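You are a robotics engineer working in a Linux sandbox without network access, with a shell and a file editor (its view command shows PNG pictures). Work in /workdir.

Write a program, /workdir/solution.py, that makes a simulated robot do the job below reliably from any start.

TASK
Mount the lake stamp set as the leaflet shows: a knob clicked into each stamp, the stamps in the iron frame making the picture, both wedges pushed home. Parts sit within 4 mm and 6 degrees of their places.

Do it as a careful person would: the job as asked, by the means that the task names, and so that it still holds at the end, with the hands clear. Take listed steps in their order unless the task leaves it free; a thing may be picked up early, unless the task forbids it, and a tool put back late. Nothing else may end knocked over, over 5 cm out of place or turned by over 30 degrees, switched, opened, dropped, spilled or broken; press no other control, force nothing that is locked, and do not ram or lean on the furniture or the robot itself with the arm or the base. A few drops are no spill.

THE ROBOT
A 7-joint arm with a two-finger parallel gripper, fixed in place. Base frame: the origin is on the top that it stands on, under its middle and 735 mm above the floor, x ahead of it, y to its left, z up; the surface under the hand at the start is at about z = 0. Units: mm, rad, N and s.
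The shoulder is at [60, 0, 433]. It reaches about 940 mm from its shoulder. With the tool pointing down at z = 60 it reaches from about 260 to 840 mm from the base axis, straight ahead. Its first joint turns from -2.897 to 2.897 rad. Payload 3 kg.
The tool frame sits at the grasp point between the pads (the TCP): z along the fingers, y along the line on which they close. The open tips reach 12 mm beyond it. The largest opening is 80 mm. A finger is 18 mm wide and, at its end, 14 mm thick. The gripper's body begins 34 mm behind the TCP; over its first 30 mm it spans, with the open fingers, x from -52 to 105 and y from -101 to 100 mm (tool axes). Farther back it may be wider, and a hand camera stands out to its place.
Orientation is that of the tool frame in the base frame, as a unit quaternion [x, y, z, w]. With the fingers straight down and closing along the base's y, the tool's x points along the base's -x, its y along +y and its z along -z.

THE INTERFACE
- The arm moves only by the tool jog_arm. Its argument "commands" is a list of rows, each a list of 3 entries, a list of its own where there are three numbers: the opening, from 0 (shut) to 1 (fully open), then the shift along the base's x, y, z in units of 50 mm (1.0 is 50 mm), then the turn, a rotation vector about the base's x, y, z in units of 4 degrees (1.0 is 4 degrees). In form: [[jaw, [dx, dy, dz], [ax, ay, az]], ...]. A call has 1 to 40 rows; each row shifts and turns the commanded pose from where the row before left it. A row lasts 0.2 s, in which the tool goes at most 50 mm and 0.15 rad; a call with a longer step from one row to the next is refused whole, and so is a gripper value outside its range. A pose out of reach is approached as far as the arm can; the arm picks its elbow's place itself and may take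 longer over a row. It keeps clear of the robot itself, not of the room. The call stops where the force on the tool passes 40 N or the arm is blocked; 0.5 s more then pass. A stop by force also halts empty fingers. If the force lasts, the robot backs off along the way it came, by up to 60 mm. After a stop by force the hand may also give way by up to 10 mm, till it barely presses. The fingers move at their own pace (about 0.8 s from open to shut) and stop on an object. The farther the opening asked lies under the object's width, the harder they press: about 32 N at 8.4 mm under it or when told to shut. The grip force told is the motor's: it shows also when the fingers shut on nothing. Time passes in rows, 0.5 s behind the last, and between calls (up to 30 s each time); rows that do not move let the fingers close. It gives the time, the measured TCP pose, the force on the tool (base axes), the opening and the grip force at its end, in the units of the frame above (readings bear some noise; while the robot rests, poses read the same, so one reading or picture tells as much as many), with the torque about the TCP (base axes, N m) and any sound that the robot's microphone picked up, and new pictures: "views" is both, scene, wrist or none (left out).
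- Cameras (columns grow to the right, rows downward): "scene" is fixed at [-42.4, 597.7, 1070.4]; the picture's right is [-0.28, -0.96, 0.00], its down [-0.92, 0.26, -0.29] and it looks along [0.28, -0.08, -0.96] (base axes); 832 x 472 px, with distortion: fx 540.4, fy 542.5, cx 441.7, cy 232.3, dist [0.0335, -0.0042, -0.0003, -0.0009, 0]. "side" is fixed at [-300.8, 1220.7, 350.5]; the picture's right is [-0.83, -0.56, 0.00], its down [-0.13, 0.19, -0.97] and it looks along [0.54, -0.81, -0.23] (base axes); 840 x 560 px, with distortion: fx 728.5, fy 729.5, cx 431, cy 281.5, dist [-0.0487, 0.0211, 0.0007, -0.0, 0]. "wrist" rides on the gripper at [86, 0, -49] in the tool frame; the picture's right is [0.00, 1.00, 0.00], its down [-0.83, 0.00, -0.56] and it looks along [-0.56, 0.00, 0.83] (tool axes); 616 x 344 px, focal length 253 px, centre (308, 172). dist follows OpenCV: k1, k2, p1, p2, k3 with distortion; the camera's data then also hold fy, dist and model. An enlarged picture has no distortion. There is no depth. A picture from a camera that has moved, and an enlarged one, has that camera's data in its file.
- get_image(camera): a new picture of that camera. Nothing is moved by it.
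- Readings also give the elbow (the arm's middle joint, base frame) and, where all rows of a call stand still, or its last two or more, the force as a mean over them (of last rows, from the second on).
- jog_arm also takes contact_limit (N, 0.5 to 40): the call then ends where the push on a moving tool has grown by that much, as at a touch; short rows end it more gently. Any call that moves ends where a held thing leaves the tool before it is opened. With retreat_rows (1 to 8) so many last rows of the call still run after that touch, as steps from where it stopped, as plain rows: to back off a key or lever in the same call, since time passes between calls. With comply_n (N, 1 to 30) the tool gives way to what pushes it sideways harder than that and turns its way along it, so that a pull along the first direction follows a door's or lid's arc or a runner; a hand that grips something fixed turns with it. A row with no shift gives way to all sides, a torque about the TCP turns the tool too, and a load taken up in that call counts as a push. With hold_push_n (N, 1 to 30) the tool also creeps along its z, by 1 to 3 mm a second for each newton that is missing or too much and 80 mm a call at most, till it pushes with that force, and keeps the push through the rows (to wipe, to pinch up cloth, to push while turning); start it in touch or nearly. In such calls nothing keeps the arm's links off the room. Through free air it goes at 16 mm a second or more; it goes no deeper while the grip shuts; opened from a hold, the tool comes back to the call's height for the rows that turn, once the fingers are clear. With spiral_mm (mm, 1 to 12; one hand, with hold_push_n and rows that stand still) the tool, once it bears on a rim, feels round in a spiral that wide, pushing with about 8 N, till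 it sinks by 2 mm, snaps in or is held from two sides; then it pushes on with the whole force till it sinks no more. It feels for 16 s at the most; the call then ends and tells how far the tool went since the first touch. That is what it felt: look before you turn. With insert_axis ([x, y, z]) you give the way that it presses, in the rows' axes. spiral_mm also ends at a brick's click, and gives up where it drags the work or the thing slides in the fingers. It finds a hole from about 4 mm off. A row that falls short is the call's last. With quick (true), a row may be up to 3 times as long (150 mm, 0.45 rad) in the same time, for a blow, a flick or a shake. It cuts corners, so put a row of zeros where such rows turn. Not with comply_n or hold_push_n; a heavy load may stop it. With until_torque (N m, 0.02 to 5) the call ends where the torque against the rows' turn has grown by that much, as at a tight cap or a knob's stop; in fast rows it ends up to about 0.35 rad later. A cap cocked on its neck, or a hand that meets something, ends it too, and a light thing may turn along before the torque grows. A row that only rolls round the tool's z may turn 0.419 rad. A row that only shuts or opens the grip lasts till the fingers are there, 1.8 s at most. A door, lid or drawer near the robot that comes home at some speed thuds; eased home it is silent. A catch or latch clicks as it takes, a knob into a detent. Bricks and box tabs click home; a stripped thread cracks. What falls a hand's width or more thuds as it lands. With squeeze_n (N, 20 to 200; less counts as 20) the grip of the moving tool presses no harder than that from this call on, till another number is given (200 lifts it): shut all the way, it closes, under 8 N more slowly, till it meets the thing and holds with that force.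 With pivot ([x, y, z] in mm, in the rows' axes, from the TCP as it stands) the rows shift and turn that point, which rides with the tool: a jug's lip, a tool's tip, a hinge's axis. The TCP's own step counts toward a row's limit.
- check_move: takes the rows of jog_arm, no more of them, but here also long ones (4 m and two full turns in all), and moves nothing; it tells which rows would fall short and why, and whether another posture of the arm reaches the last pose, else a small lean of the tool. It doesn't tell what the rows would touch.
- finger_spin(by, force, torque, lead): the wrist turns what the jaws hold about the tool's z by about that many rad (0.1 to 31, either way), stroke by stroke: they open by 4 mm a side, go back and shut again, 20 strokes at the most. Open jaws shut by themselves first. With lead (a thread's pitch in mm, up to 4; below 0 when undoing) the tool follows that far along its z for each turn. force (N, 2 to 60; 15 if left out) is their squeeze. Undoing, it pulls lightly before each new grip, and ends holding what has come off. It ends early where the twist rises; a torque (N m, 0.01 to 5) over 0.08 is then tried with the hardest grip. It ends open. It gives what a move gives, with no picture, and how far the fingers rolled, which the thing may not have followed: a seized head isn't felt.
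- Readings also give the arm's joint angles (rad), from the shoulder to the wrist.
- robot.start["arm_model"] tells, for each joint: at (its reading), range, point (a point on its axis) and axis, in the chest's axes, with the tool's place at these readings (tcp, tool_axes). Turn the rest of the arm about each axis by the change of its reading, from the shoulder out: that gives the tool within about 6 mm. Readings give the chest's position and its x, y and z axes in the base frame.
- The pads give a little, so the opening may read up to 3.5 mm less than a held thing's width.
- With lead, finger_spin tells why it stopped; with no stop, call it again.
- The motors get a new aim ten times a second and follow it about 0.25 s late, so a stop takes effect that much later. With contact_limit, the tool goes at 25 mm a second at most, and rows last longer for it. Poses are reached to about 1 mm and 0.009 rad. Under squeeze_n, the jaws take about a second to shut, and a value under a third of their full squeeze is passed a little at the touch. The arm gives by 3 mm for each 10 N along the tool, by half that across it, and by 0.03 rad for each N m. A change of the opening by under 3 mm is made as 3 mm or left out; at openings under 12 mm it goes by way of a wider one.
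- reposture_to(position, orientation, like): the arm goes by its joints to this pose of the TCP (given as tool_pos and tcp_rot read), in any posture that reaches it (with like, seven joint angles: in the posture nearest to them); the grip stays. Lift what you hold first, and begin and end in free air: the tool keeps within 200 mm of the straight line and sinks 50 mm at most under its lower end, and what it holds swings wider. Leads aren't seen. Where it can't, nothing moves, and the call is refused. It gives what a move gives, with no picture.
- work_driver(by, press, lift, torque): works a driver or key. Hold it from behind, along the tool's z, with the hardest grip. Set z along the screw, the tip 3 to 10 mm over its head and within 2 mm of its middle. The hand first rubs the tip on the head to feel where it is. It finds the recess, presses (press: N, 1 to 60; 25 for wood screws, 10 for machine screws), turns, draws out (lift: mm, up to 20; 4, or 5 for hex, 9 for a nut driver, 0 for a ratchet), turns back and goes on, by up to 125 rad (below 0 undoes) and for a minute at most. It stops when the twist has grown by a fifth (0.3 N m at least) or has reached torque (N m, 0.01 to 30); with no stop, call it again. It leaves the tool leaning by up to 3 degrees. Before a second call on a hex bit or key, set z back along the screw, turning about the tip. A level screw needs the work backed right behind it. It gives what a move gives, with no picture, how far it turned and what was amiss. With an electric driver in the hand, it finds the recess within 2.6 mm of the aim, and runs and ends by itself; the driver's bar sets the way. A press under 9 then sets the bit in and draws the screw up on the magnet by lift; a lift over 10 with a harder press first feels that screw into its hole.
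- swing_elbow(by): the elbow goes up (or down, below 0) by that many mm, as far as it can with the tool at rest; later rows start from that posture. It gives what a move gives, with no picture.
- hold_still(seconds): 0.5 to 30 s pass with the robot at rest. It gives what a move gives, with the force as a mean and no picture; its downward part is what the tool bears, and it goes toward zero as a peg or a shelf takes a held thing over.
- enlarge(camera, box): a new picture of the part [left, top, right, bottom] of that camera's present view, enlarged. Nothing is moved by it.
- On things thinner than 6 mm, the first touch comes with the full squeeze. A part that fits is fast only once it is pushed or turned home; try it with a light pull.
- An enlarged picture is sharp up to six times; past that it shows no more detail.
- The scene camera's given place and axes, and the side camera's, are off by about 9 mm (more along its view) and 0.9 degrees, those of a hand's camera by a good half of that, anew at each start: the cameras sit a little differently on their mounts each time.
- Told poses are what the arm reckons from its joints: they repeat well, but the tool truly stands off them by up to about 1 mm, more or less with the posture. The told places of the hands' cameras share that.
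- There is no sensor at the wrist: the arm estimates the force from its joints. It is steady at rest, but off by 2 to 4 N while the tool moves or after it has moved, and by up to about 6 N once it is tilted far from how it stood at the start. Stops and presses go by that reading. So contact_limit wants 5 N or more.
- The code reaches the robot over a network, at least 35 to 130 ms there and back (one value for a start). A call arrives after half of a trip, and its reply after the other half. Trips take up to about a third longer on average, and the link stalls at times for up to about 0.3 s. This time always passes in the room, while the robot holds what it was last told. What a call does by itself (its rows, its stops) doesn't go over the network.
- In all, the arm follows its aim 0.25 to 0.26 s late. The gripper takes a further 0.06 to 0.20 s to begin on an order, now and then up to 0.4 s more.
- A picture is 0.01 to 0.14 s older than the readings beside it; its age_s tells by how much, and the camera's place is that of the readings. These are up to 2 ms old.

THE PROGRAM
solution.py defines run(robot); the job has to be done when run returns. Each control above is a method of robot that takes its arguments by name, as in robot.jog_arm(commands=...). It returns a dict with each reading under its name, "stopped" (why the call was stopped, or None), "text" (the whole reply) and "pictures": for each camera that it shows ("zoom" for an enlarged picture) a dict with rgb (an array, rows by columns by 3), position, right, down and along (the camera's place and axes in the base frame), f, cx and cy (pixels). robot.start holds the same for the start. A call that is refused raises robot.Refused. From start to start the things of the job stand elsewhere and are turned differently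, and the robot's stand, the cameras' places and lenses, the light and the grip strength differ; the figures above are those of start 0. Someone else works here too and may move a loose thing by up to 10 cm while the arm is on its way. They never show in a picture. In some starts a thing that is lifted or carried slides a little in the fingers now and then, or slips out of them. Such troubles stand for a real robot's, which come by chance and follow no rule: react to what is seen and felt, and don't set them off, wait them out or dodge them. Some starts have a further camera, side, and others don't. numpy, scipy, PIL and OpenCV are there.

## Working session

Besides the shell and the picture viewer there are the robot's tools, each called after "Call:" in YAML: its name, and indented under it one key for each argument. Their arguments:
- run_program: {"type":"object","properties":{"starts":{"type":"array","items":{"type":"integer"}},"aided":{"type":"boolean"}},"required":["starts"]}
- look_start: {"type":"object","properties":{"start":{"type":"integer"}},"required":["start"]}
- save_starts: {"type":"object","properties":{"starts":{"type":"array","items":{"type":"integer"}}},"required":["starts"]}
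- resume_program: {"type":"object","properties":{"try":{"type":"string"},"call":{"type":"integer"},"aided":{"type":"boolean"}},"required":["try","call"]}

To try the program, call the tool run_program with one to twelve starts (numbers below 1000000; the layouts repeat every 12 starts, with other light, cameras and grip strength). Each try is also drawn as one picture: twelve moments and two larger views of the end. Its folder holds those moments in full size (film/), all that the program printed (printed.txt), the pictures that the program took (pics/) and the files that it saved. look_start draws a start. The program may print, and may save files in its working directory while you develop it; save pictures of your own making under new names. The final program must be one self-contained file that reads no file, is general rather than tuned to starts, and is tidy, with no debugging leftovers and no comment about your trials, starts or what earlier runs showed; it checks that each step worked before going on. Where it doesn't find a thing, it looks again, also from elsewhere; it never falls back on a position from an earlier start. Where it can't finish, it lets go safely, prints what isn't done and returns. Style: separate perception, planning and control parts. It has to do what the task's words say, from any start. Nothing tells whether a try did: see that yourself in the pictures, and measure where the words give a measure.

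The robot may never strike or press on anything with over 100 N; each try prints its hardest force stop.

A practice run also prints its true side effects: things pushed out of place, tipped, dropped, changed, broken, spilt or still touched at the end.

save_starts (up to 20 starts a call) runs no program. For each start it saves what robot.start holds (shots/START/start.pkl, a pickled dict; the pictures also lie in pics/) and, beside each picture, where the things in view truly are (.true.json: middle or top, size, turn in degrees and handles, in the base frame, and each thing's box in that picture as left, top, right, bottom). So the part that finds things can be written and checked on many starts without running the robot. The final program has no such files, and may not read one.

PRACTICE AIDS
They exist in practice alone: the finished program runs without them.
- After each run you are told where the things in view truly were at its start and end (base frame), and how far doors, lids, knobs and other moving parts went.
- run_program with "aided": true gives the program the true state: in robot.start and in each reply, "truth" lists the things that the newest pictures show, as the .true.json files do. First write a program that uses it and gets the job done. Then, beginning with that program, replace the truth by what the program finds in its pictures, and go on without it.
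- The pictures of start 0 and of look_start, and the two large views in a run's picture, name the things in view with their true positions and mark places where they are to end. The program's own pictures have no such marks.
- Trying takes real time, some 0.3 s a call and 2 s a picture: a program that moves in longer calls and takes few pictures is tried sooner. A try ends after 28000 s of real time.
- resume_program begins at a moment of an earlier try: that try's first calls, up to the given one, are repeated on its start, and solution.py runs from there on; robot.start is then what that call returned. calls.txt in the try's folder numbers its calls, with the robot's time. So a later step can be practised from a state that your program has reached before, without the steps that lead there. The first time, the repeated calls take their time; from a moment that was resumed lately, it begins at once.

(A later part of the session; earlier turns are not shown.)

```bash
cd /workdir && cat src/44_grasps.py src/60_control.py src/62_pilot.py
```

```text
# ======================================================================================
# Planning: grasps and places
# ======================================================================================

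APPROACH = np.array([0, 5, 12, 22, 36, 55])  # the hand comes in and leaves on a line this long
PICK_GAPS, RELEASE_GAP = (3.5, 5, 7, 10, 14), 5.0  # how much wider than a part the fingers open
FINE_GRASP = 2.0  # a grasp that costs less is good enough to mount a part with


@dataclass
class Grasp:
    """The tool's pose in a part's axes, the part's width there, and how poor a choice it is."""
    hold: np.ndarray
    width: float
    cost: float


@dataclass
class Reach:
    """A pose at which the hand takes or leaves a part, and the direction that it comes from."""
    grasp: Grasp
    tool: np.ndarray
    back: np.ndarray
    opening: float
    cost: float

    @property
    def part(self):
        return self.tool @ inverse(self.grasp.hold)

    def short_by(self, distance=APPROACH[-1]):
        return moved(self.tool, self.back * distance)


def pinch(lowest, yaw, pitch, aside=0.0, across=0.0):
    """A tool pose over the origin, with the lowest corner of its pads at this height."""
    rise = FINGER_TIP * np.cos(np.radians(pitch)) + 9 * abs(np.sin(np.radians(pitch)))
    return turn(z=yaw) @ shift(aside, across, lowest + rise) @ DOWN @ turn(y=pitch)


def stamp_grasps(stamp):
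    """Shallow upright grasps suit the frame; deep leaning ones reach more places."""
    grasps = []
    for yaw, aside in itertools.product((0, 90, 180, 270), (0, -7, 7)):
        width = stamp.design.size[yaw % 180 == 0]
        grasps.append(Grasp(pinch(-8, yaw, 0, aside), width, abs(aside) / 7))
        for depth, pitch in itertools.product((15, 11), range(-36, 49, 12)):
            cost = 4 + abs(aside) / 14 + abs(pitch) / 40 + (15 - depth) / 4
            grasps.append(Grasp(pinch(-depth, yaw, pitch, aside), width, cost))
    return grasps


def knob_grasps(knob):
    """Grasps of the head. Leaning along a lying knob, the hand can stand it up afterwards."""
    if tilt_of(knob.pose) < 20:
        return [Grasp(pinch(KNOB_LENGTH - 16, yaw, 0), KNOB_WIDTH, 0) for yaw in range(0, 360, 15)]
    head = shift(*place(knob.pose, (0, 0, KNOB_HEAD))) @ turn(z=heading(knob.pose[:3, 2]))
    points = place(inverse(head), np.concatenate(knob.hulls))
    grasps = []
    for yaw, aside, lowest in itertools.product(range(0, 360, 15), (0, -5, 5), (-7.8, -6.5, -5)):
        askew = abs(wrapped(2 * yaw)) / 2
        along, across, _ = place(turn(z=-yaw), points).T
        between_pads = across[np.abs(along - aside) < 12]
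        width, middle = np.ptp(between_pads), (between_pads.min() + between_pads.max()) / 2
        for pitch in (-30, -15, 0, 15, 30, 40, 45, 50) if askew <= 15 else (-20, 0, 20):
            tool = head @ pinch(lowest, yaw, pitch, aside + pitch / 22, middle)
            cost = min(askew, 135 - askew) / 12 + (lowest + 7.8) / 2 + abs(aside) / 4 + abs(pitch - 45) / 100
            grasps.append(Grasp(inverse(knob.pose) @ tool, width, cost))
    return grasps


def wedge_grasps(wedge):
    """Grasps across the handle's width."""
    handle = shift(z=WEDGE_HEIGHT)
    return [Grasp(handle @ pinch(-20, yaw, pitch), WEDGE_HANDLE, abs(pitch) / 15)
            for yaw in (90, 270) for pitch in (0, -15, 15)]


GRASPS = {"stamp": stamp_grasps, "knob": knob_grasps, "wedge": wedge_grasps}


class Planner:
    """Chooses how to take a part and where to leave it. Goals are pairs of a pose and a cost."""

    def __init__(self, chain, scene):
        self.chain, self.scene = chain, scene

    def reaches(self, thing, options, spares):
        """Those of the options (a grasp, the part's pose, a cost) that the hand can come to, best
        first: from above, or else along the fingers. The spares are gaps to open them by."""
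        if not options:
            return []
        obstacles, ground = self.scene.obstacles(thing), self.scene.kit @ GROUND
        tools = np.array([pose @ grasp.hold for grasp, pose, _ in options])
        fingers = np.array([finger_boxes(grasp.width + spares[0]) for grasp, _, _ in options])
        hands = tools[:, None] @ np.concatenate([fingers, np.tile(HAND, (len(tools), 1, 1, 1))], 1)
        free = np.flatnonzero((clearance(hands, obstacles, 1) > 0.7) & (clearance(hands, ground, 1) > 0.3))
        if not len(free):
            return []
        options, tools = [options[i] for i in free], tools[free]
        closing = tools[:, :3, 1]
        up = unit((0, 0, 1) - closing * closing[:, 2:])
        return self.approaches(thing, options, tools, up, spares) or \
            self.approaches(thing, options, tools, -tools[:, :3, 2], spares)

    def approaches(self, thing, options, tools, backs, spares):
        """The options with a free way in these directions, each with the opening of most room."""
        obstacles = self.scene.obstacles(thing)
        ways = np.tile(tools[:, None], (1, len(APPROACH), 1, 1))
        ways[..., :3, 3] += backs[:, None] * APPROACH[:, None]

        def room_for(bodies, obstacles=obstacles):
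            swept = ways[:, :, None] @ np.array(bodies)[:, None]
            return clearance(swept.reshape(len(ways), -1, 4, 4), obstacles, 8.0)

        joints, strain = self.chain.solve(tools)
        strain = np.maximum(strain, self.chain.solve(ways[:, -1], joints)[1])
        openings = np.minimum(np.add.outer(spares, [grasp.width for grasp, _, _ in options]), FULL_OPENING)
        rooms = np.array([np.minimum(room_for([finger_boxes(opening) for opening in row]), spare / 2)
                          for row, spare in zip(openings, spares)])
        room = np.minimum(rooms.max(0), room_for([HAND]) / 2)
        lifts = room_for([inverse(grasp.hold) @ thing.design.boxes for grasp, _, _ in options], ROBOT_STAND)
        able = np.isfinite(strain) & (room > 0.7) & (lifts > 2)
        able &= clearance(self.chain.wrist_boxes(joints), obstacles) > 5
        found = [Reach(options[i][0], tools[i], backs[i], openings[rooms[:, i].argmax(), i],
                       options[i][2] + 0.7 * strain[i] + 3 / room[i]) for i in np.flatnonzero(able)]
        return sorted(found, key=lambda reach: reach.cost)

    def picks(self, thing, grasps=None):
        grasps = GRASPS[thing.design.kind](thing) if grasps is None else grasps
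        return self.reaches(thing, [(grasp, thing.pose, grasp.cost) for grasp in grasps], PICK_GAPS)

    def puts(self, thing, grasp, goals):
        return self.reaches(thing, [(grasp, pose, cost) for pose, cost in goals], (RELEASE_GAP,))

    def direct_pick(self, thing, goals, tries=10):
        """The best pick from which the part can go straight to one of the goals, if any."""
        fine = [grasp for grasp in GRASPS[thing.design.kind](thing) if grasp.cost < FINE_GRASP]
        best, least = None, np.inf
        for pick in self.picks(thing, fine)[:tries]:
            puts = self.puts(thing, pick.grasp, goals) if pick.cost + 1.2 < least else []
            if puts and pick.cost + puts[0].cost < least:
                best, least = pick, pick.cost + puts[0].cost
        return best

    def free_corner(self, design):
        """How far to the right and to the front of its place a stamp is clear of its neighbours."""
        half, home = np.array(design.size) / 2, origin(design.home)[:2]
        right, front = 0.0, 0.0
        for other in self.scene.things:
            if other.mounted and other.design is not design:
                low, high = self.scene.outline(other)
                across, behind = origin(other.design.home)[:2] - home
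                if behind == 0 and across < 0:
                    right = max(right, high[0] + 0.8 - (home[0] - half[0]))
                elif behind > 0 and low[0] < home[0] + half[0] + 3 and high[0] > home[0] - half[0]:
                    front = max(front, home[1] + half[1] - (low[1] - 0.8))
        return np.array([right, -front, 0])

    def stamp_goals(self, design):
        """A stamp over its place; where the fingers find no room it is let go a little higher."""
        pose = self.scene.kit @ shift(*self.free_corner(design)) @ design.home
        return [(moved(pose, (0, 0, drop)), 0.25 * drop) for drop in np.arange(1, 14.1, 0.5)]

    def rack_goals(self, knob):
        """A knob standing in a rack's hole with room round it, turned any way."""
        holes = self.scene.kit @ np.array([shift(*hole) for hole in RACK_HOLES])
        rooms = clearance((holes @ slab(0, 0, 40, 40, 50, 9))[:, None], self.scene.obstacles(knob))
        return [(hole @ SEATED @ turn(z=yaw), length(origin(hole) - knob.middle) / 400)
                for hole in holes[rooms > 1] for yaw in range(0, 360, 20)]

    def spare_goals(self, thing):
        """A part lying where it has room all round, in easy reach: on the mat or before it."""
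        kit = self.scene.kit
        spots = place(kit, [(x, y, 0) for x in range(-290, 291, 29) for y in (-250, -220, *range(-120, 81, 25))])
        spots[:, 2] = [ground_height(kit, spot) for spot in spots]
        side = length(np.array(thing.design.size)) if thing.design is not KNOB else KNOB_LENGTH
        areas = np.array([[shift(*spot) @ slab(0, 0, side, side, 30, 1)] for spot in spots])
        room = clearance(areas, self.scene.obstacles(), 35)
        costs = 40 / np.maximum(room, 1) + np.abs(length(spots[:, :2]) - 520) / 150 + \
            length(spots - thing.middle) / 300 + 2.0 * (np.abs(spots[:, 2] - kit[2, 3] - MAT_TOP) > 1)
        rest = np.eye(4)
        if thing.design is KNOB:
            rest[:3, :3] = thing.pose[:3, :3]
        points = place(rest, np.concatenate(thing.design.hulls))
        rest = moved(rest, (*-points[:, :2].mean(0), 0.5 - points[:, 2].min()))
        return [(shift(*spots[i]) @ turn(z=yaw) @ rest, costs[i])
                for i in np.argsort(costs)[:20] if room[i] > 5 for yaw in range(0, 360, 30)]


# ======================================================================================
# Control
# ======================================================================================

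class Arm:
    """Moves the arm and the fingers, and keeps their latest readings."""

    def __init__(self, robot):
        self.robot, self.opening = robot, FULL_OPENING
        self.read(robot.start)
        self.aim = self.pose

    def read(self, reply):
        self.pose = shift(*reply["tool_pos"])
        self.pose[:3, :3] = Rotation.from_quat(reply["tcp_rot"]).as_matrix()
        self.joints = np.array(reply["joint angles"])
        self.force = np.array(reply["ft_force"])
        self.width = reply["gripper_width"]
        self.heard = str(reply.get("heard", ""))
        self.stopped = reply["stopped"]

    def row(self, step=np.zeros(3), twist=np.zeros(3)):
        return [self.opening / FULL_OPENING, (step / 50).tolist(), (twist / 4).tolist()]

    def rows(self, poses, stride=40.0, swing=8.0):
        """Rows from the present aim through these poses."""
        rows = []
        for last, pose in zip([self.aim, *poses], poses):
            step, twist = origin(pose) - origin(last), turn_between(last, pose)
            count = int(np.ceil(max(length(step) / stride, length(twist) / swing, 1)))
            rows += [self.row(step / count, twist / count)] * count
        return rows

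    def jog(self, poses, stride=40.0, **options):
        """Goes through the poses; tells whether it was stopped on the way."""
        rows = self.rows(poses, stride) + [self.row()]
        for first in range(0, len(rows), 40):
            self.read(self.robot.jog_arm(commands=rows[first:first + 40], **options))
            if self.stopped:
                self.aim = self.pose
                return True
        self.aim = poses[-1]
        return False

    def move(self, *poses, stride=40.0):
        """Goes through the poses in free air, and checks that it has come to the last."""
        stopped = self.jog(poses, stride)
        miss = length(origin(self.pose) - origin(poses[-1]))
        astray = miss > 5 or length(turn_between(self.pose, poses[-1])) > 3
        self.aim = self.pose
        if stopped or astray:
            raise Setback(f"the arm has stopped {miss:.0f} mm short")

    def can_follow(self, poses):
        rows = self.rows(poses, stride=1000, swing=90)
        return "would fall short" not in self.robot.check_move(commands=rows)

    def set_fingers(self, opening):
        self.opening = float(np.clip(opening, 0, FULL_OPENING))
        self.read(self.robot.jog_arm(commands=[self.row()] * 2))

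    def raise_elbow(self):
        self.read(self.robot.swing_elbow(by=150))
        self.aim = self.pose

    def reposture(self, pose, joints):
        try:
            self.read(self.robot.reposture_to(
                position=origin(pose).tolist(), like=joints.tolist(),
                orientation=Rotation.from_matrix(pose[:3, :3]).as_quat().tolist()))
        except self.robot.Refused as refusal:
            raise Setback("the arm cannot change its posture") from refusal
        self.aim = self.pose

    def picture(self, camera="wrist", box=None):
        if box is None:
            return self.robot.get_image(camera=camera)["pictures"][camera]
        return self.robot.enlarge(camera=camera, box=box)["pictures"]["zoom"]


class Pilot:
    """Takes the hand through the room on planned routes."""

    def __init__(self, arm, chain, scene):
        self.arm, self.chain, self.scene = arm, chain, scene
        self.load = NO_BOXES  # what the hand holds, in the tool's axes

    @property
    def body(self):
        return np.concatenate([HAND, finger_boxes(max(self.arm.opening, self.arm.width)), self.load])

    def travel(self, goal, *onward):
        """Goes to a pose in free air, in a posture that can go on through the onward poses."""
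        arm, obstacles = self.arm, self.scene.obstacles()
        for remedy in (None, arm.raise_elbow, lambda: self.change_posture(goal)):
            if remedy:
                remedy()
            found = routes(self.chain, arm.pose, arm.joints, goal, self.body, obstacles)
            for route in itertools.islice(found, 2):
                if arm.can_follow([*route, *onward]):
                    arm.move(*route)
                    return
        raise Setback("the arm finds no way there")

    def change_posture(self, goal):
        """Goes by the joints, high above everything, to the usual posture over a goal."""
        arm, high = self.arm, at_least([self.arm.pose, goal], 320)
        arm.jog(high[:1])
        ends, strain = self.chain.solve(high[1:])
        swing = self.chain.forward(np.linspace(arm.joints, ends[0], 30))[0]
        if np.isfinite(strain[0]) and clearance(swing[:, None] @ self.body, self.scene.obstacles()).min() > 15:
            arm.reposture(high[1], ends[0])

    def take_viewpoint(self, poses, costs):
        """Goes to the easiest of these poses."""
        choice = easiest(self.chain, np.array(poses), np.array(costs), self.arm.joints, self.body,
                         self.scene.obstacles())
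        for pose in choice[:3]:
            try:
                return self.travel(pose)
            except Setback:
                continue
        raise Setback("the camera cannot be brought there")
```

```bash
cd /workdir && cat src/64_eyes.py dev/hook.py dev/c2.py dev/common.py dev/build.py
```

```text
class Eyes:
    """Takes the hand's camera to where it is needed, and keeps the scene up to date."""

    STATIONS = [(-320, 70), (0, 70), (320, 70), (320, -210), (0, -210), (-320, -210)]
    FURTHER = [(-160, 110), (160, 110), (-160, -90), (160, -90), (-470, 170), (470, 170), (-470, -100),
               (470, -100), (-300, -370), (0, -370), (-330, 260), (330, 260)]

    def __init__(self, arm, pilot, scene):
        self.arm, self.pilot, self.scene = arm, pilot, scene
        self.camera = CAMERA

    def picture(self, target, half):
        """The wrist picture, enlarged to reach this far round a point."""
        whole = View(self.arm.robot.start["pictures"]["wrist"], self.arm.pose @ self.camera)
        reach = whole.size * min(0.5, half * whole.scale(target) / whole.size[1])
        middle = np.clip(whole.project(target), reach, whole.size - reach)
        return self.arm.picture(box=[int(edge) for edge in (*(middle - reach), *(middle + reach))])

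    def view(self, thing=None, half=None):
        """What the hand's camera shows: all of it, or enlarged round a part."""
        if thing is None:
            picture = self.arm.picture()
        else:
            picture = self.picture(thing.middle, half or max(40, 0.55 * thing.design.size[0] + 12))
        screens = [self.arm.pose @ finger_boxes(self.arm.width), self.scene.fixtures()]
        return View(picture, self.arm.pose @ self.camera, np.concatenate(screens))

    def aim(self, points, distance, obstacles, earlier=()):
        """Brings the camera to where it sees these points, from another side than earlier views."""
        target, kit_yaw = np.mean(points, axis=0), heading(self.scene.kit[:3, 0])
        stances = list(itertools.product((0, 80), range(0, 360, 30), (-10, 5, 20, 35, 50)))
        poses = np.array([looking_at(target, distance + more, kit_yaw + yaw, pitch)
                          for more, yaw, pitch in stances])
        cameras = poses @ CAMERA
        costs = np.array([more / 60 + abs(pitch - 15) / 40 for more, _, pitch in stances])
        costs += [4 * hidden(origin(camera), points, obstacles).mean() for camera in cameras]
        for view in earlier:
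            costs += 6 * ramp(length(cameras[:, :3, 2] - view.pose[:3, 2]), 0.65, 0.2)
        self.pilot.take_viewpoint(poses, costs)

    def overview(self, spot, earlier=()):
        """A wide view round a point of the kit's plan."""
        area = [(spot[0] + x, spot[1] + y, 25) for x in (-60, 0, 60) for y in (-60, 0, 60)]
        self.arm.set_fingers(FULL_OPENING)
        self.aim(place(self.scene.kit, area), 340, self.scene.fixtures(), earlier)
        return self.view()

    def find_kit(self):
        """Spots the kit from above, then measures it and the hand camera's mount from close by."""
        kit, score = spot_kit(View(self.arm.picture("scene")))
        if score < 0.45:
            raise Setback("the iron frame is not in sight")
        self.scene.kit, top, shots, wholes = kit, place(kit, (0, 0, FRAME_TOP)), [], []
        self.arm.set_fingers(FULL_OPENING)
        for yaw, pitch, distance in ((90, 34, 260), (90, 0, 200), (180, 5, 230), (270, 0, 200),
                                     (0, 5, 230), (90, 30, 170)):
            yaws = heading(kit[:3, 0]) + yaw + np.array([0, -20, 20])
            self.pilot.take_viewpoint([looking_at(top, distance, yaw, pitch) for yaw in yaws], [0, 0.5, 0.5])
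            shots.append((self.picture(top, 115), self.arm.pose))
            wholes.append(self.arm.picture())
        steady = dict(wholes[0], rgb=np.median([picture["rgb"] for picture in wholes], axis=0))
        fits = [fit_frame(shots, steady, kit, depth) for depth in (-16, -8, 0, 8, 16)]
        kit, camera, share = max(fits, key=lambda fit: fit[2])
        if share < 0.72:
            raise Setback("the iron frame's edges are not clear")
        self.scene.kit, self.camera = kit, camera
        self.scene.leaflet = fit_leaflet([self.overview((x, 130)) for x in (-230, 0, 230)], kit)
        self.scene.things = [Thing(WEDGES[name], kit @ rest) for name, rest in WEDGE_RESTS.items()]
        return True

    def search(self, near=None):
        """Looks for the missing parts, first round a point, and inspects what it finds."""
        spots = list(self.STATIONS)
        if near is not None:
            first = place(inverse(self.scene.kit), near)[:2]
            spots = [tuple(first)] + sorted(spots, key=lambda spot: length(spot - first))
        earlier = {}
        for spot in spots + self.FURTHER + spots:
            if not self.scene.missing():
                self.inspect_new()
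            if not self.scene.missing():
                return
            try:
                earlier[spot] = [self.overview(spot, earlier.get(spot, ()))]
            except Setback:
                continue
            self.scene.note_parts(earlier[spot][0], place(self.scene.kit, (*spot, 0)), 240)
        self.inspect_new()

    def inspect_new(self):
        """Inspects the parts that were only sighted, the nearest first."""
        while new := [thing for thing in self.scene.things if not thing.inspected]:
            self.inspect(min(new, key=lambda thing: length(thing.middle - origin(self.arm.pose))))

    def inspect(self, thing):
        """Measures a part from two sides; it is forgotten if it isn't there."""
        views, points = [], corners(thing.pose @ thing.design.boxes).reshape(-1, 3)
        points = thing.middle + 0.6 * (points - thing.middle) + (0, 0, 4)
        for _ in range(2):
            self.aim(points, 170, self.scene.obstacles(thing), views)
            views.append(self.view(thing))
        kind, others = thing.design.kind, self.scene.neighbours(thing)
        found = FITS[kind](views, thing, (6, 6, 4, 12, 12, 12), shift(*thing.middle), others)
        if thing.design is KNOB and found.match < 0.8:
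            found = max(found, *knob_fits(views, thing.middle, others), key=self.scene.credit)
        self.accept(thing, found)

    def accept(self, thing, found):
        thing.pose, thing.inspected = found.pose, self.scene.credit(found) > GOOD_MATCH[thing.design.kind]
        if not thing.inspected:
            self.scene.forget(thing)
        return thing.inspected

    def check(self, thing, held=None):
        """Measures a part once more from where the hand is, at the height and tilt known."""
        others = self.scene.neighbours(thing) + [held] * (held is not None)
        spread, axes = (3, 3, 0.3, 0.7, 0.7, 4), shift(*thing.middle)
        if not self.accept(thing, FITS[thing.design.kind]([self.view(thing)], thing, spread, axes, others)):
            raise Setback(f"the {thing.design.name} {thing.design.kind} is not where it was")

    def check_held(self, thing):
        """Measures how a part sits between the fingers."""
        kind, twist = thing.design.kind, 3 if thing.design is KNOB else 0.7
        others = [other for other in self.scene.neighbours(thing) if other.design.kind == kind != "stamp"]
        found = FITS[kind]([self.view(thing)], thing, (4, 0.3, 4, twist, 10, twist), self.arm.pose, others)
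        if found.match < GOOD_MATCH[kind]:
            raise Setback(f"the {kind} sits badly in the fingers")
        thing.pose = found.pose
import pickle,time,builtins
np.set_printoptions(precision=1,suppress=True,linewidth=200)
LOG=[]; OUT=[]; STATE={'t':0,'truth':[],'calls':0}
def note(*a):
    OUT.append('%4d %6.1f '%(STATE['calls'],STATE['t'])+' '.join(str(x) for x in a))
class Spy:
    def __init__(s,r): s._r=r; s.start=r.start; s.Refused=r.Refused
    def __getattr__(s,n):
        f=getattr(s._r,n)
        def g(**k):
            r=f(**k); STATE['calls']+=1
            if isinstance(r,dict):
                STATE['t']=r.get('t',STATE['t'])
                if r.get('truth') and r.get('pictures'): STATE['truth']=r['truth']
                if r.get('stopped') or r.get('heard'): note('  !',n,r.get('stopped'),'heard',r.get('heard'),'f',r.get('ft_force'),'w',r.get('gripper_width'))
            return r
        return g
def spy_fit(kind,f):
    def g(views,guess,spread,axes=None,others=()):
        r=f(views,guess,spread,axes,others); import sys
        who=sys._getframe(1).f_code.co_name; tr=[t for t in STATE['truth'] if guess.design.name in t['name']]
        t=min(tr,key=lambda t:length(t['centre']-r.middle)) if tr else None
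        ok=t is not None and (kind!='knob' or length(t['centre']-r.middle)<12)
        note('  fit',who,guess.design.name,'m%.2f'%r.match,'at',place(inverse(SC[0].kit),r.middle),'tilt %.1f'%tilt_of(r.pose),'moved',r.middle-guess.middle,'%.1f'%length(turn_between(guess.pose,r.pose)),*(['err',r.middle-t['centre']] if ok else []),'#%d'%len(LOG))
        LOG.append(dict(who=who,name=guess.design.name,guess=guess.pose,pose=r.pose,match=r.match,spread=spread,axes=axes,others=[(o.design.name,o.pose) for o in others],truth=t,
            views=[dict(jpg=cv2.imencode('.jpg',v.rgb.astype('u1'),[1,95,cv2.IMWRITE_JPEG_SAMPLING_FACTOR,cv2.IMWRITE_JPEG_SAMPLING_FACTOR_444])[1],pose=v.pose,screens=v.screens.astype('f4'),f=v.focus[0],cx=v.centre[0]+.5,cy=v.centre[1]+.5) for v in views]))
        return r
    return g
for _k in FITS: FITS[_k]=spy_fit(_k,FITS[_k])
SC=[]
_si=Scene.__init__
def _init(s): _si(s); SC.append(s)
Scene.__init__=_init
def dump_scene(name='scene.pkl'):
    s=SC[0]; pickle.dump(dict(kit=s.kit,leaflet=s.leaflet,things=[(t.design.name,t.pose,t.inspected,t.mounted,t.knobbed) for t in s.things]),open(name,'wb'))
def spy_call(cls,n,show=None):
    f=getattr(cls,n)
    def g(s,*a,**k):
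        note(n,*[x.design.name if isinstance(x,Thing) else x.name if isinstance(x,Design) else 'cost %.1f open %.1f tilt %.0f'%(x.cost,x.opening,180-tilt_of(x.tool)) if isinstance(x,Reach) else '' for x in a])
        try: r=f(s,*a,**k)
        except Setback as e: note('  SETBACK in',n,e); raise
        if show: note('  ',n,'->',show(s,r))
        return r
    setattr(cls,n,g)
def finish():
    dump_scene('end.pkl'); pickle.dump(LOG,open('fits.pkl','wb')); open('notes.txt','w').write('\n'.join(OUT)+'\n')
def run(robot):
    robot=Spy(robot); arm=Arm(robot); chain=Chain(robot.start); scene=Scene(); pilot=Pilot(arm,chain,scene); eyes=Eyes(arm,pilot,scene)
    spy_call(Eyes,'overview')
    try:
        eyes.find_kit(); note('leaflet',origin(inverse(scene.kit)@scene.leaflet)); eyes.search(); dump_scene()
        print(len(scene.things),[d.name for d in scene.missing()],STATE['calls'])
    finally: finish()
import sys,pickle,glob,json,time
from sol import *
np.set_printoptions(precision=2,suppress=True,linewidth=170)
def start(i): return pickle.load(open(f'/workdir/shots/{i}/start.pkl','rb'))
def truth(i):
    seen={}
    for f in glob.glob(f'/workdir/shots/{i}/pics/*.true.json'):
        for t in json.load(open(f))['things']: seen[(t['name'],tuple(t['centre']))]=t
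    return list(seen.values())
def true_kit(i):
    w=[t for t in truth(i%12) if t['name']=='long wedge'][0]
    return shift(*w['centre'][:2])@turn(z=w['yaw'])@shift(0,122)
def draw(im,view,solids,col=(255,0,255),k=1):
    for s in solids:
        h=cv2.convexHull(view.project(s).astype('f4')); cv2.polylines(im,[np.round(((h+.5)*k-.5)*16).astype('i4')],True,col,1,cv2.LINE_AA,4)
def tile(ims,n,name='/workdir/dev/a.png',w=None):
    if w: ims=[cv2.resize(i,(w,int(w*ims[0].shape[0]/ims[0].shape[1])),interpolation=cv2.INTER_AREA) for i in ims]
    ims=list(ims)
    while len(ims)%n: ims.append(ims[0]*0)
    cv2.imwrite(name,np.vstack([np.hstack(ims[k:k+n]) for k in range(0,len(ims),n)])[...,::-1].clip(0,255).astype('u1'))
RUNS={0:'010_start0',6:'010_start6',**{i:f'011_start{i}' for i in (13,14,15,16,17,19,20,21,22,23)}}
def log(i): return pickle.load(open(f'/workdir/runs/{RUNS[i]}/log.pkl','rb'))
DES={**STAMPS,**WEDGES,'knob':KNOB}
def scene_of(i):
    kit,th=pickle.load(open('/workdir/dev/scenes.pkl','rb'))[i]; sc=Scene(); sc.kit=kit; sc.things=[Thing(DES[n],p,m) for n,p,m in th]; return sc
def wire(im,v,b,col=(255,0,255),k=1):
    c=corners(b)
    for i in range(8):
        for j in range(i):
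            if bin(i^j).count('1')==1:
                p=np.linspace(c[i],c[j],60); ok=((p-origin(v.pose))@v.pose[:3,2])>20; u=v.project(p)[ok]
                if len(u)>1: cv2.polylines(im,[np.round(((u+.5)*k-.5)*16).clip(-1e6,1e6).astype('i4')],False,col,1,cv2.LINE_AA,4)
def scene_file(path):
    d=pickle.load(open(path,'rb')); sc=Scene(); sc.kit=d['kit']; sc.leaflet=d['leaflet']; sc.things=[Thing(DES[n],p,1,i,m,k) for n,p,i,m,k in d['things']]; return sc
def scene_of(i): return scene_file(f'/workdir/runs/012_start{i}/scene.pkl')
def fits(run): return pickle.load(open(f'/workdir/runs/{run}/fits.pkl','rb'))
def views(e): return [View(dict(v,rgb=cv2.imdecode(v['jpg'],1)),v['pose'],v['screens'].astype(float)) for v in e['views']]
def others(e): return [Thing(DES[n],p) for n,p in e['others']]
def overlay(e,pose=None,guess=False):
    out=[]
    for v in views(e):
        im=v.rgb.astype('u1').copy()
        if guess: draw(im,v,Thing(DES[e['name']],e['guess']).hulls,(255,255,255))
        draw(im,v,Thing(DES[e['name']],e['pose'] if pose is None else pose).hulls,(0,255,255)); cv2.putText(im,'%s %s %.2f'%(e['who'],e['name'],e['match']),(5,22),0,.8,(255,255,0),2); out.append(im)
    return out
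import glob,sys,os
os.chdir('/workdir')
src=''.join(open(f).read() for f in sorted(glob.glob('src/*.py'))).rstrip()+'\n'
open('dev/sol.py','w').write(src)
if len(sys.argv)>1:
    open('solution.py','w').write(src+''.join('\n\n'+open('dev/'+a).read() for a in sys.argv[1:] if a!='final'))
```

```bash
cd /workdir && cat src/20_view.py src/22_stamps.py src/24_outlines.py; cat dev/plan.py dev/why.py
```

```text
# ======================================================================================
# Perception: pictures
# ======================================================================================

class View:
    """A picture with its camera's pose (x right, y down, z along), as told unless one is given.

    Its screens are boxes round the things that may hide what lies behind them.
    """

    def __init__(self, picture, pose=None, screens=NO_BOXES):
        self.rgb, self.screens = np.asarray(picture["rgb"], np.float32), screens
        if pose is None:
            axes = np.column_stack([picture[name] for name in ("right", "down", "along")])
            pose = shift(*picture["position"])
            pose[:3, :3] = Rotation.from_matrix(axes).as_matrix()
        self.pose = pose
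        self.focus = np.array([picture["f"], picture.get("fy", picture["f"])])
        self.centre = np.array([picture["cx"], picture["cy"]]) - 0.5
        self.radial = picture.get("dist", (0, 0))[:2]
        self.size = np.array(self.rgb.shape[1::-1])

    def project(self, points, pose=None):
        pose = self.pose if pose is None else pose
        local = (points - origin(pose)) @ pose[:3, :3]
        flat = local[..., :2] / np.maximum(local[..., 2:], 1.0)
        if any(self.radial):
            square = np.minimum((flat ** 2).sum(-1, keepdims=True), 2.0)
            flat = flat * (1 + square * (self.radial[0] + square * self.radial[1]))
        return self.centre + self.focus * flat

    def scale(self, points):
        """Pixels to the mm at these points."""
        return self.focus[0] / np.maximum((points - origin(self.pose)) @ self.pose[:3, 2], 1.0)

    def shows(self, pixels, border=1):
        return ((pixels >= border) & (pixels <= self.size - 1 - border)).all(-1)

    def sees(self, points, screens=NO_BOXES):
        """Which points are in the picture, with no screen before them."""
        screens = np.concatenate([self.screens, screens])
        return self.shows(self.project(points)) & ~hidden(origin(self.pose), points, screens)

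    def window(self, points):
        """The part of the picture that holds these points, as left, top, right, bottom."""
        pixels = np.clip(self.project(points), 0, self.size)
        return [int(edge) for edge in (*pixels.min(0), *pixels.max(0))]

    def rays(self, pixels):
        return ((pixels - self.centre) / self.focus) @ self.pose[:3, :2].T + self.pose[:3, 2]

    def on_plane(self, pixels, point, normal=(0, 0, 1)):
        """Where the rays of these pixels meet a plane."""
        rays = self.rays(pixels)
        reach = (point - origin(self.pose)) @ normal / (rays @ normal + 1e-9)
        return origin(self.pose) + rays * np.clip(reach, 0, 3000)[..., None]

    def plan(self, middle, half, step):
        """The picture as from straight above, round a point and at its height.

        Gives the colours, which of them the picture holds, and the points that they belong to.
        """
        ticks = np.arange(-half, half + step / 2, step)
        points = middle + np.stack([*np.meshgrid(ticks, ticks), np.zeros((len(ticks),) * 2)], -1)
        pixels = self.project(points)
        sharp = blurred(self.rgb, 0.4 * step * min(self.scale(middle), self.focus[0] / 150))
        return sample(sharp, pixels), self.sees(points), points


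def hidden(eye, points, screens):
    """Which points have one of these boxes between them and the eye."""
    covered = np.zeros(points.shape[:-1], bool)
    for into in inverse(screens):
        start = place(into, eye)
        rays = place(into, points) - start + 1e-9
        first, second = (-1 - start) / rays, (1 - start) / rays
        enter, leave = np.minimum(first, second).max(-1), np.maximum(first, second).min(-1)
        covered |= (enter < leave) & (enter < 1) & (leave > 0)
    return covered


def blurred(image, sigma):
    return cv2.GaussianBlur(image, (0, 0), sigma) if sigma > 0.3 else image


def sample(image, pixels):
    """The image's values at a grid of pixel positions."""
    return cv2.remap(image, pixels.astype(np.float32), None, cv2.INTER_LINEAR,
                     borderMode=cv2.BORDER_REPLICATE)


def tones(rgb):
    """Log brightness, log red to green and log green to blue; light shifts the first alone."""
    red, green, blue = np.moveaxis(np.log(rgb + 6), -1, 0)
    return np.stack([np.log(rgb.mean(-1) + 6), red - green, green - blue], -1)


def ramp(values, low, high):
    return np.clip((values - low) / (high - low), 0, 1).astype(np.float32)


def redness(rgb):
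    tone = tones(rgb)
    return ramp(tone[..., 1] - 0.5 * np.abs(tone[..., 2]), 0.08, 0.24)


def yellowness(rgb):
    tone = tones(rgb)
    return ramp(tone[..., 2] - 1.3 * np.abs(tone[..., 1] - 0.1), 0.35, 0.75)


def greyness(rgb):
    tone = tones(rgb)
    return ramp(tone[..., 1] + tone[..., 2], 0.3, 0.12) * ramp(rgb.mean(-1), 190, 140)



def peaks(image, apart, count):
    """Rows and columns of the highest local maxima above zero."""
    rows, columns = np.nonzero((image >= cv2.dilate(image, np.ones((apart, apart)))) & (image > 0))
    best = np.argsort(-image[rows, columns])[:count]
    return rows[best], columns[best]


def best_step(misses, spread, start=np.zeros(6), loss="linear"):
    """The six numbers of a small move that makes the misses least; spread is its likely size."""
    def residuals(step):
        return np.concatenate([misses(step), step / spread])

    def slopes(step):
        here = residuals(step)
        return np.column_stack([(residuals(step + 0.1 * axis) - here) / 0.1 for axis in np.eye(6)])

    return least_squares(residuals, start, slopes, loss=loss, max_nfev=10, xtol=1e-3).x


def nudged(pose, axes, step):
    """The pose after a small move that is given in these axes."""
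    return axes @ nudge(step) @ inverse(axes) @ pose


# ======================================================================================
# Perception: stamps
# ======================================================================================

PLAN_STEP, PATCH, YAW_STEP = 2.0, 21, 5  # mm to the pixel, a patch's half width in pixels
STAMP_MATCH = 0.58
TONE_WEIGHTS = np.array([1.0, 2.0, 1.5], np.float32)


@functools.cache
def face(design):
    """A stamp's part of the picture, less its rim, and the points on the stamp that it covers."""
    picture = cv2.imdecode(np.frombuffer(base64.b64decode(PICTURE), np.uint8), cv2.IMREAD_COLOR)
    top = 0
    for depth, row in STAMP_ROWS:
        if design.name in row:
            width = row[design.name]
            left = sum(list(row.values())[:list(row).index(design.name)])
            x, y = np.meshgrid(np.arange(width) - (width - 1) / 2, (depth - 1) / 2 - np.arange(depth))
            rgb = picture[top:top + depth, left:left + width, ::-1].astype(np.float32)
            return rgb[1:-1, 1:-1], np.stack([x, y, 0 * x], -1)[1:-1, 1:-1]
        top += depth


@functools.cache
def turned_faces():
    """Each face at each yaw as a patch of a plan: which they are, their masks and their tones."""
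    ticks = np.arange(-PATCH, PATCH + 1) * PLAN_STEP
    grid = np.stack(np.meshgrid(ticks, ticks), -1)
    kinds = list(itertools.product(STAMPS.values(), range(0, 360, YAW_STEP)))
    masks, patches = [], []
    for design, yaw in kinds:
        rgb, points = face(design)
        local = grid @ turn(z=yaw)[:2, :2]
        masks.append((np.abs(local) <= points[0, -1, :2] - 0.5).all(-1).ravel())
        patch = sample(blurred(rgb, 1.4), (local - points[0, 0, :2]) * (1, -1))
        patches.append(tones(patch).reshape(-1, 3) * TONE_WEIGHTS)
    masks = np.array(masks, np.float32)
    return kinds, masks / masks.sum(1, keepdims=True), np.array(patches)


def face_scores(patches):
    """How much each patch of tones looks like each face at each yaw."""
    _, masks, faces = turned_faces()
    face_means = np.einsum("fp,fpc->fc", masks, faces)
    faces = faces - face_means[:, None]
    means = np.einsum("fp,npc->nfc", masks, patches, optimize=True)
    spreads = (patches ** 2).sum(-1) @ masks.T - (means ** 2).sum(-1)
    overlap = patches.reshape(len(patches), -1) @ (masks[..., None] * faces).reshape(len(faces), -1).T
    likeness = overlap / np.sqrt((spreads + 0.003) * np.einsum("fp,fpc->f", masks, faces ** 2))
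    return likeness - 0.4 * length((means - face_means)[..., 1:])


def guess_stamps(view, middle, half, count=40):
    """Likely stamps round a point at the height of their faces: faces tried on each dark spot."""
    rgb, seen, points = view.plan(middle, half + PATCH * PLAN_STEP, PLAN_STEP)
    tone = tones(blurred(rgb, 0.5)) * TONE_WEIGHTS
    darkness = (blurred(tone[..., 0], 3.0) - blurred(tone[..., 0], 1.2) - 0.02) * seen
    rows, columns = peaks(darkness[PATCH + 1:-PATCH - 1, PATCH + 1:-PATCH - 1], 7, count)
    spots = [(row + down, column + right) for row, column in zip(rows, columns)
             for down in range(3) for right in range(3)]
    if not spots:
        return []
    size, kinds = 2 * PATCH + 1, turned_faces()[0]
    scores = face_scores(np.array([tone[r:r + size, c:c + size].reshape(-1, 3) for r, c in spots]))
    guesses = []
    for first in range(0, len(kinds), 360 // YAW_STEP):
        own = scores[:, first:first + 360 // YAW_STEP]
        spot, yaw = np.unravel_index(own.argmax(), own.shape)
        pose = shift(*points[PATCH:, PATCH:][spots[spot]]) @ turn(z=yaw * YAW_STEP)
        guesses.append(Thing(kinds[first][0], pose, float(own.max())))
    return [guess for guess in guesses if guess.match > 0.3]


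def line_art(rgb, weight, blur):
    """The drawing on a face, with shade and glare taken out."""
    def mean(values, sigma):
        return blurred(values * weight, sigma) / (blurred(weight, sigma) + 1e-6)

    light = np.log(rgb.mean(-1) + 6)
    disc = cv2.getStructuringElement(cv2.MORPH_ELLIPSE, (13, 13))
    ink = cv2.morphologyEx(light, cv2.MORPH_BLACKHAT, disc, borderType=cv2.BORDER_REPLICATE)
    detail = mean(ink, blur) - mean(ink, 2 + 2 * blur)
    return weight * detail / np.sqrt(mean(detail ** 2, 6) + 0.002)


def fit_stamp(views, guess, spread, axes=None, others=()):
    """The stamp laid on its picture in these views; the spread counts in the axes given."""
    rgb, points = face(guess.design)
    axes = guess.pose if axes is None else axes
    screens = np.concatenate([NO_BOXES] + [other.boxes for other in others if other.design.kind != "stamp"])
    sharp = [blurred(view.rgb, 0.35 * view.scale(origin(guess.pose))) for view in views]
    masks = [view.sees(place(guess.pose, points), screens).astype(np.float32) for view in views]

    def arts(step, masks, blur):
        spots = place(nudged(guess.pose, axes, step), points)
        return np.ravel([line_art(sample(image, view.project(spots)), mask, blur)
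                         for view, image, mask in zip(views, sharp, masks)])

    step = np.zeros(6)
    for blur in (3.0, 1.5, 0.7):
        wanted = np.ravel([line_art(rgb, mask, blur) for mask in masks])
        step = best_step(lambda x: 0.15 * (arts(x, masks, blur) - wanted), spread, step)
    masks = [mask * (length(points) > 5.5) for mask in masks]
    found, wanted = arts(step, masks, 0.9), np.ravel([line_art(rgb, mask, 0.9) for mask in masks])
    match = found @ wanted / (length(found) * length(wanted) + 1e-6) * min(1, 2 * np.mean(masks))
    return Thing(guess.design, nudged(guess.pose, axes, step), float(match))


def find_stamps(view, middle, half):
    """The stamps that a view shows round a point at the height of their faces."""
    found = [fit_stamp([view], guess, (10, 10, 3, 8, 8, 15)) for guess in guess_stamps(view, middle, half)]
    return [stamp for stamp in found if stamp.match > STAMP_MATCH]


# ======================================================================================
# Perception: knobs and wedges, by their outlines
# ======================================================================================

def outline_distance(view, hulls, pixels):
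    """How far each pixel lies outside the outline of these convex parts, in pixels."""
    nearest = np.inf
    for hull in hulls:
        ring = view.project(hull)
        ring = ring[cv2.convexHull(ring.astype(np.float32), returnPoints=False)[:, 0]]
        normals = unit((np.roll(ring, -1, 0) - ring)[:, ::-1] * (1, -1))
        nearest = np.minimum(nearest, (pixels @ normals.T - (ring * normals).sum(1)).max(1))
    return nearest


class Outline:
    """The pixels of a view round a thing, and how far each has the thing's colour."""

    def __init__(self, view, thing, others, reach):
        self.view, self.design, kind = view, thing.design, thing.design.kind
        self.scale = view.scale(thing.middle)
        ring = view.project(np.concatenate(thing.hulls))
        spacing = max(1.0, 0.2 * reach * self.scale)
        ticks = [np.arange(low - reach * self.scale, high + reach * self.scale, spacing)
                 for low, high in zip(ring.min(0), ring.max(0))]
        pixels = np.stack(np.meshgrid(*ticks), -1)
        colour = COLOURS[kind](sample(blurred(view.rgb, 0.4 * spacing), pixels)).ravel()
        pixels = pixels.reshape(-1, 2)
        distance = outline_distance(view, thing.hulls, pixels)
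        near = np.abs(distance) < reach * self.scale
        axis = thing.pose[:3, 2]
        sideways = np.cross(axis, origin(view.pose) - thing.middle)
        normal = np.cross(axis, sideways) if thing.design is KNOB else thing.pose[:3, 1]
        unlike = [other.pose @ other.design.boxes for other in others if other.design.kind != kind]
        seen = view.sees(view.on_plane(pixels, thing.middle, normal), np.concatenate([NO_BOXES, *unlike]))
        keep = near & (seen | view.shows(pixels) & (colour > 0.8))
        for other in others:
            if other.design.kind == kind and length(other.middle - thing.middle) < 130:
                keep &= outline_distance(view, other.hulls, pixels) > np.minimum(distance, self.scale)
        self.pixels, self.colour, self.share = pixels[keep], colour[keep], keep.sum() / max(1, near.sum())

    def cover(self, pose, softness=0.4):
        """How far each pixel would have the colour with the thing in this pose."""
        hulls = [place(pose, hull) for hull in self.design.hulls]
        distance = outline_distance(self.view, hulls, self.pixels) / self.scale
        return 0.5 - 0.5 * np.tanh(distance / (softness + 0.6 / self.scale))


COLOURS = {"knob": redness, "wedge": yellowness}
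KNOB_SIGHTING = 0.4  # the least match at which something red is worth a closer look


def fit_outline(views, guess, spread, axes=None, others=()):
    """The thing laid on its outline in these views; the spread counts in the axes given."""
    axes = shift(*guess.middle) if axes is None else axes
    step, thing = np.zeros(6), guess
    for reach in (7.0, 3.0):
        outlines = [Outline(view, thing, others, reach) for view in views]

        def misses(x):
            pose = nudged(guess.pose, axes, x)
            return np.concatenate([outline.cover(pose, reach / 7) - outline.colour for outline in outlines])

        step = best_step(misses, spread, step)
        thing = Thing(guess.design, nudged(guess.pose, axes, step))
    cover = np.concatenate([outline.cover(thing.pose) for outline in outlines])
    colour = np.concatenate([outline.colour for outline in outlines])
    overlap = np.minimum(cover, colour).sum() / max(1, np.maximum(cover, colour).sum())
    thing.match = float(overlap * min(1, 2 * np.mean([outline.share for outline in outlines])))
    return thing


@functools.cache
def knob_shapes():
    """A lying knob's outline in a plan of 1.5 mm to the pixel, and its rim, for each yaw."""
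    ticks = np.arange(-19, 20) * 1.5
    grid = np.stack(np.meshgrid(ticks, ticks), -1)
    shapes = {}
    for yaw in range(0, 360, 10):
        along, across = np.moveaxis(grid @ turn(z=yaw)[:2, :2], -1, 0)
        radius = np.interp(along + KNOB_LENGTH / 2, *np.transpose(KNOB_PROFILE), left=-1, right=-1)
        body = ramp(radius - np.abs(across), -0.5, 1.0)
        rim = cv2.dilate(body, np.ones((5, 5))) - body
        shapes[yaw] = body, (body - 0.5 * rim) / body.sum()
    return shapes


def guess_knobs(view, kit, middle, half, known):
    """Likely lying knobs round a point at their height, but for those known: red of their shape."""
    rgb, seen, points = view.plan(middle, half, 1.5)
    red = redness(rgb) * seen
    for knob in known:
        red[outline_distance(view, knob.hulls, view.project(points).reshape(-1, 2)).reshape(red.shape) < 1] = 0
    guesses = []
    while len(guesses) < 12:
        scores = {yaw: cv2.filter2D(red, -1, kernel) for yaw, (_, kernel) in knob_shapes().items()}
        yaw = max(scores, key=lambda yaw: scores[yaw].max())
        if scores[yaw].max() < 0.35:
            break
        peak = np.unravel_index(scores[yaw].argmax(), red.shape)
        spot = np.zeros_like(red)
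        spot[peak] = 1
        red *= np.clip(1 - 1.5 * cv2.filter2D(spot, -1, knob_shapes()[yaw][0][::-1, ::-1].copy()), 0, 1)
        ground = ground_height(kit, points[peak])
        x, y, _ = view.on_plane(view.project(points[peak]), (0, 0, ground + KNOB_LYING_HEIGHT))
        guesses.append(Thing(KNOB, lying_knob(x, y, ground, yaw), float(scores[yaw].max())))
    return guesses


def find_knobs(view, kit, middle, half, known=()):
    """The lying knobs that a view shows round a point at their height, but for those known."""
    knobs = guess_knobs(view, kit, middle, half, known)
    for index, guess in enumerate(knobs):
        others = [*known, *knobs[:index], *knobs[index + 1:]]
        knobs[index] = fit_outline([view], guess, (6, 6, 0.3, 2, 2, 20), others=others)
    return [knob for knob in knobs if knob.match > KNOB_SIGHTING]


def red_ray(view, point, others):
    """The direction to the patch of red nearest to a point, but for other knobs."""
    pixels = np.stack(np.meshgrid(*map(np.arange, view.size)), -1)
    red = redness(blurred(view.rgb, 0.5 * view.scale(point))) > 0.5
    for knob in [other for other in others if other.design is KNOB]:
        red &= outline_distance(view, knob.hulls, pixels.reshape(-1, 2)).reshape(red.shape) > 2
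    _, _, stats, middles = cv2.connectedComponentsWithStats(red.astype(np.uint8))
    weights = stats[:, cv2.CC_STAT_AREA] / (length(middles - view.project(point)) + 20 * view.scale(point))
    return unit(view.rays(middles[1 + weights[1:].argmax()] if red.any() else view.project(point)))


def knob_fits(views, point, others):
    """Ways in which a knob may lie near a point, at any height and tilt, by views from two sides."""
    across = np.array([np.eye(3) - np.outer(ray, ray) for ray in (red_ray(view, point, others) for view in views)])
    eyes = np.array([origin(view.pose) for view in views])
    heart = np.linalg.solve(across.sum(0) + 1e-4 * np.eye(3), np.einsum("vij,vj->i", across, eyes) + 1e-4 * point)
    turns = [(0, 0), (180, 0), *itertools.product((45, 85, 130), range(0, 360, 60))]
    guesses = [shift(*heart) @ turn(z=yaw) @ turn(y=tilt) @ shift(z=-26) for tilt, yaw in turns]
    return [fit_outline(views, Thing(KNOB, pose), (6, 6, 6, 30, 30, 30), others=others) for pose in guesses]


FITS = {"stamp": fit_stamp, "knob": fit_outline, "wedge": fit_outline}
GOOD_MATCH = {"stamp": 0.5, "knob": 0.62, "wedge": 0.55}
from common import *
for i in [int(a) for a in sys.argv[1:]] or RUNS:
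    sc=scene_of(i); pl=Planner(Chain(start(i)),sc); out=[]; t0=time.time()
    for _,row in STAMP_ROWS:
        for n in row:
            t=sc.all_of(STAMPS[n])[0]; g=pl.stamp_goals(t.design); d=pl.direct_pick(t,g); p=d or pl.picks(t)
            out.append('%s:%s'%(n[:4],'D%.1f'%(origin(pl.puts(t,d.grasp,g)[0].part)[2]-31-sc.kit[2,3]) if d else 'r%.0f/%d'%(p[0].cost,len(pl.puts(t,p[0].grasp,pl.spare_goals(t)))) if p else 'NONE'))
            t.pose=sc.kit@t.design.home; t.mounted=True
        for n in row:
            o=[]
            for k in sc.all_of(KNOB):
                p=pl.picks(k); o.append((p[0].cost if p else 99,k))
            if not o: continue
            c,k=min(o,key=lambda a:a[0]); d=pl.direct_pick(k,pl.rack_goals(k))
            out.append(('D%.1f'%d.cost if d else 'r%.1f'%c)+(str(place(inverse(sc.kit),k.middle)[:2].round()) if c>7 else '')); sc.forget(k); sc.all_of(STAMPS[n])[0].knobbed=True
    print(i,' '.join(out),[len(pl.picks(sc.all_of(w)[0])) for w in WEDGES.values()],round(time.time()-t0),flush=True)
from common import *
def why(i,name,xy=None,sc=None):
    sc=sc or scene_of(i); pl=Planner(Chain(start(i%32)),sc); ik=inverse(sc.kit)
    t=min(sc.all_of(DES[name]),key=lambda k:length(place(ik,k.middle)[:2]-(xy or (0,0))))
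    sc.things=[t]+[o for o in sc.things if o is not t and (name!='knob' or o.design.kind=='wedge')]
    G=GRASPS[t.design.kind](t); tools=np.array([t.pose@g.hold for g in G]); ob=sc.obstacles(t)
    F=tools[:,None]@np.array([finger_boxes(g.width+3.5) for g in G]); H=tools[:,None]@HAND
    f=clearance(F,ob,1)>.7; h=clearance(H,ob,1)>.7; g=(clearance(F,sc.kit@GROUND,1)>.3)&(clearance(H,sc.kit@GROUND,1)>.3); q,s=pl.chain.solve(tools); r=np.isfinite(s)
    w=clearance(pl.chain.wrist_boxes(q),ob)>5
    print(i,name,'base',t.middle.round(),'kit',place(ik,t.middle).round(1),'tilt',tilt_of(t.pose).round(),len(G),'f',f.sum(),'h',h.sum(),'g',g.sum(),'ik',r.sum(),'w',w.sum(),'fg',(f&g).sum(),'fgh',(f&g&h).sum(),'+ik',(f&g&h&r).sum(),'+w',(f&g&h&r&w).sum(),len(pl.picks(t)))
if __name__=='__main__':
  for a in ((19,'bay'),(20,'ripple'),(22,'peak'),(20,'knob',(-250,216)),(14,'knob',(244,182)),(14,'knob',(118,163)),(15,'knob',(148,152)),(21,'knob',(-238,167)),(21,'knob',(-358,62)),(21,'knob',(-74,120)),(21,'knob',(224,93)),(16,'knob',(-228,96)),(16,'knob',(-272,91)),(22,'knob',(238,159))): why(*a)
  print([(i,scene_of(i).kit[2,3].round(1),origin(inverse(scene_of(i).kit)@scene_of(i).leaflet)[:2].round()) for i in RUNS])
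```

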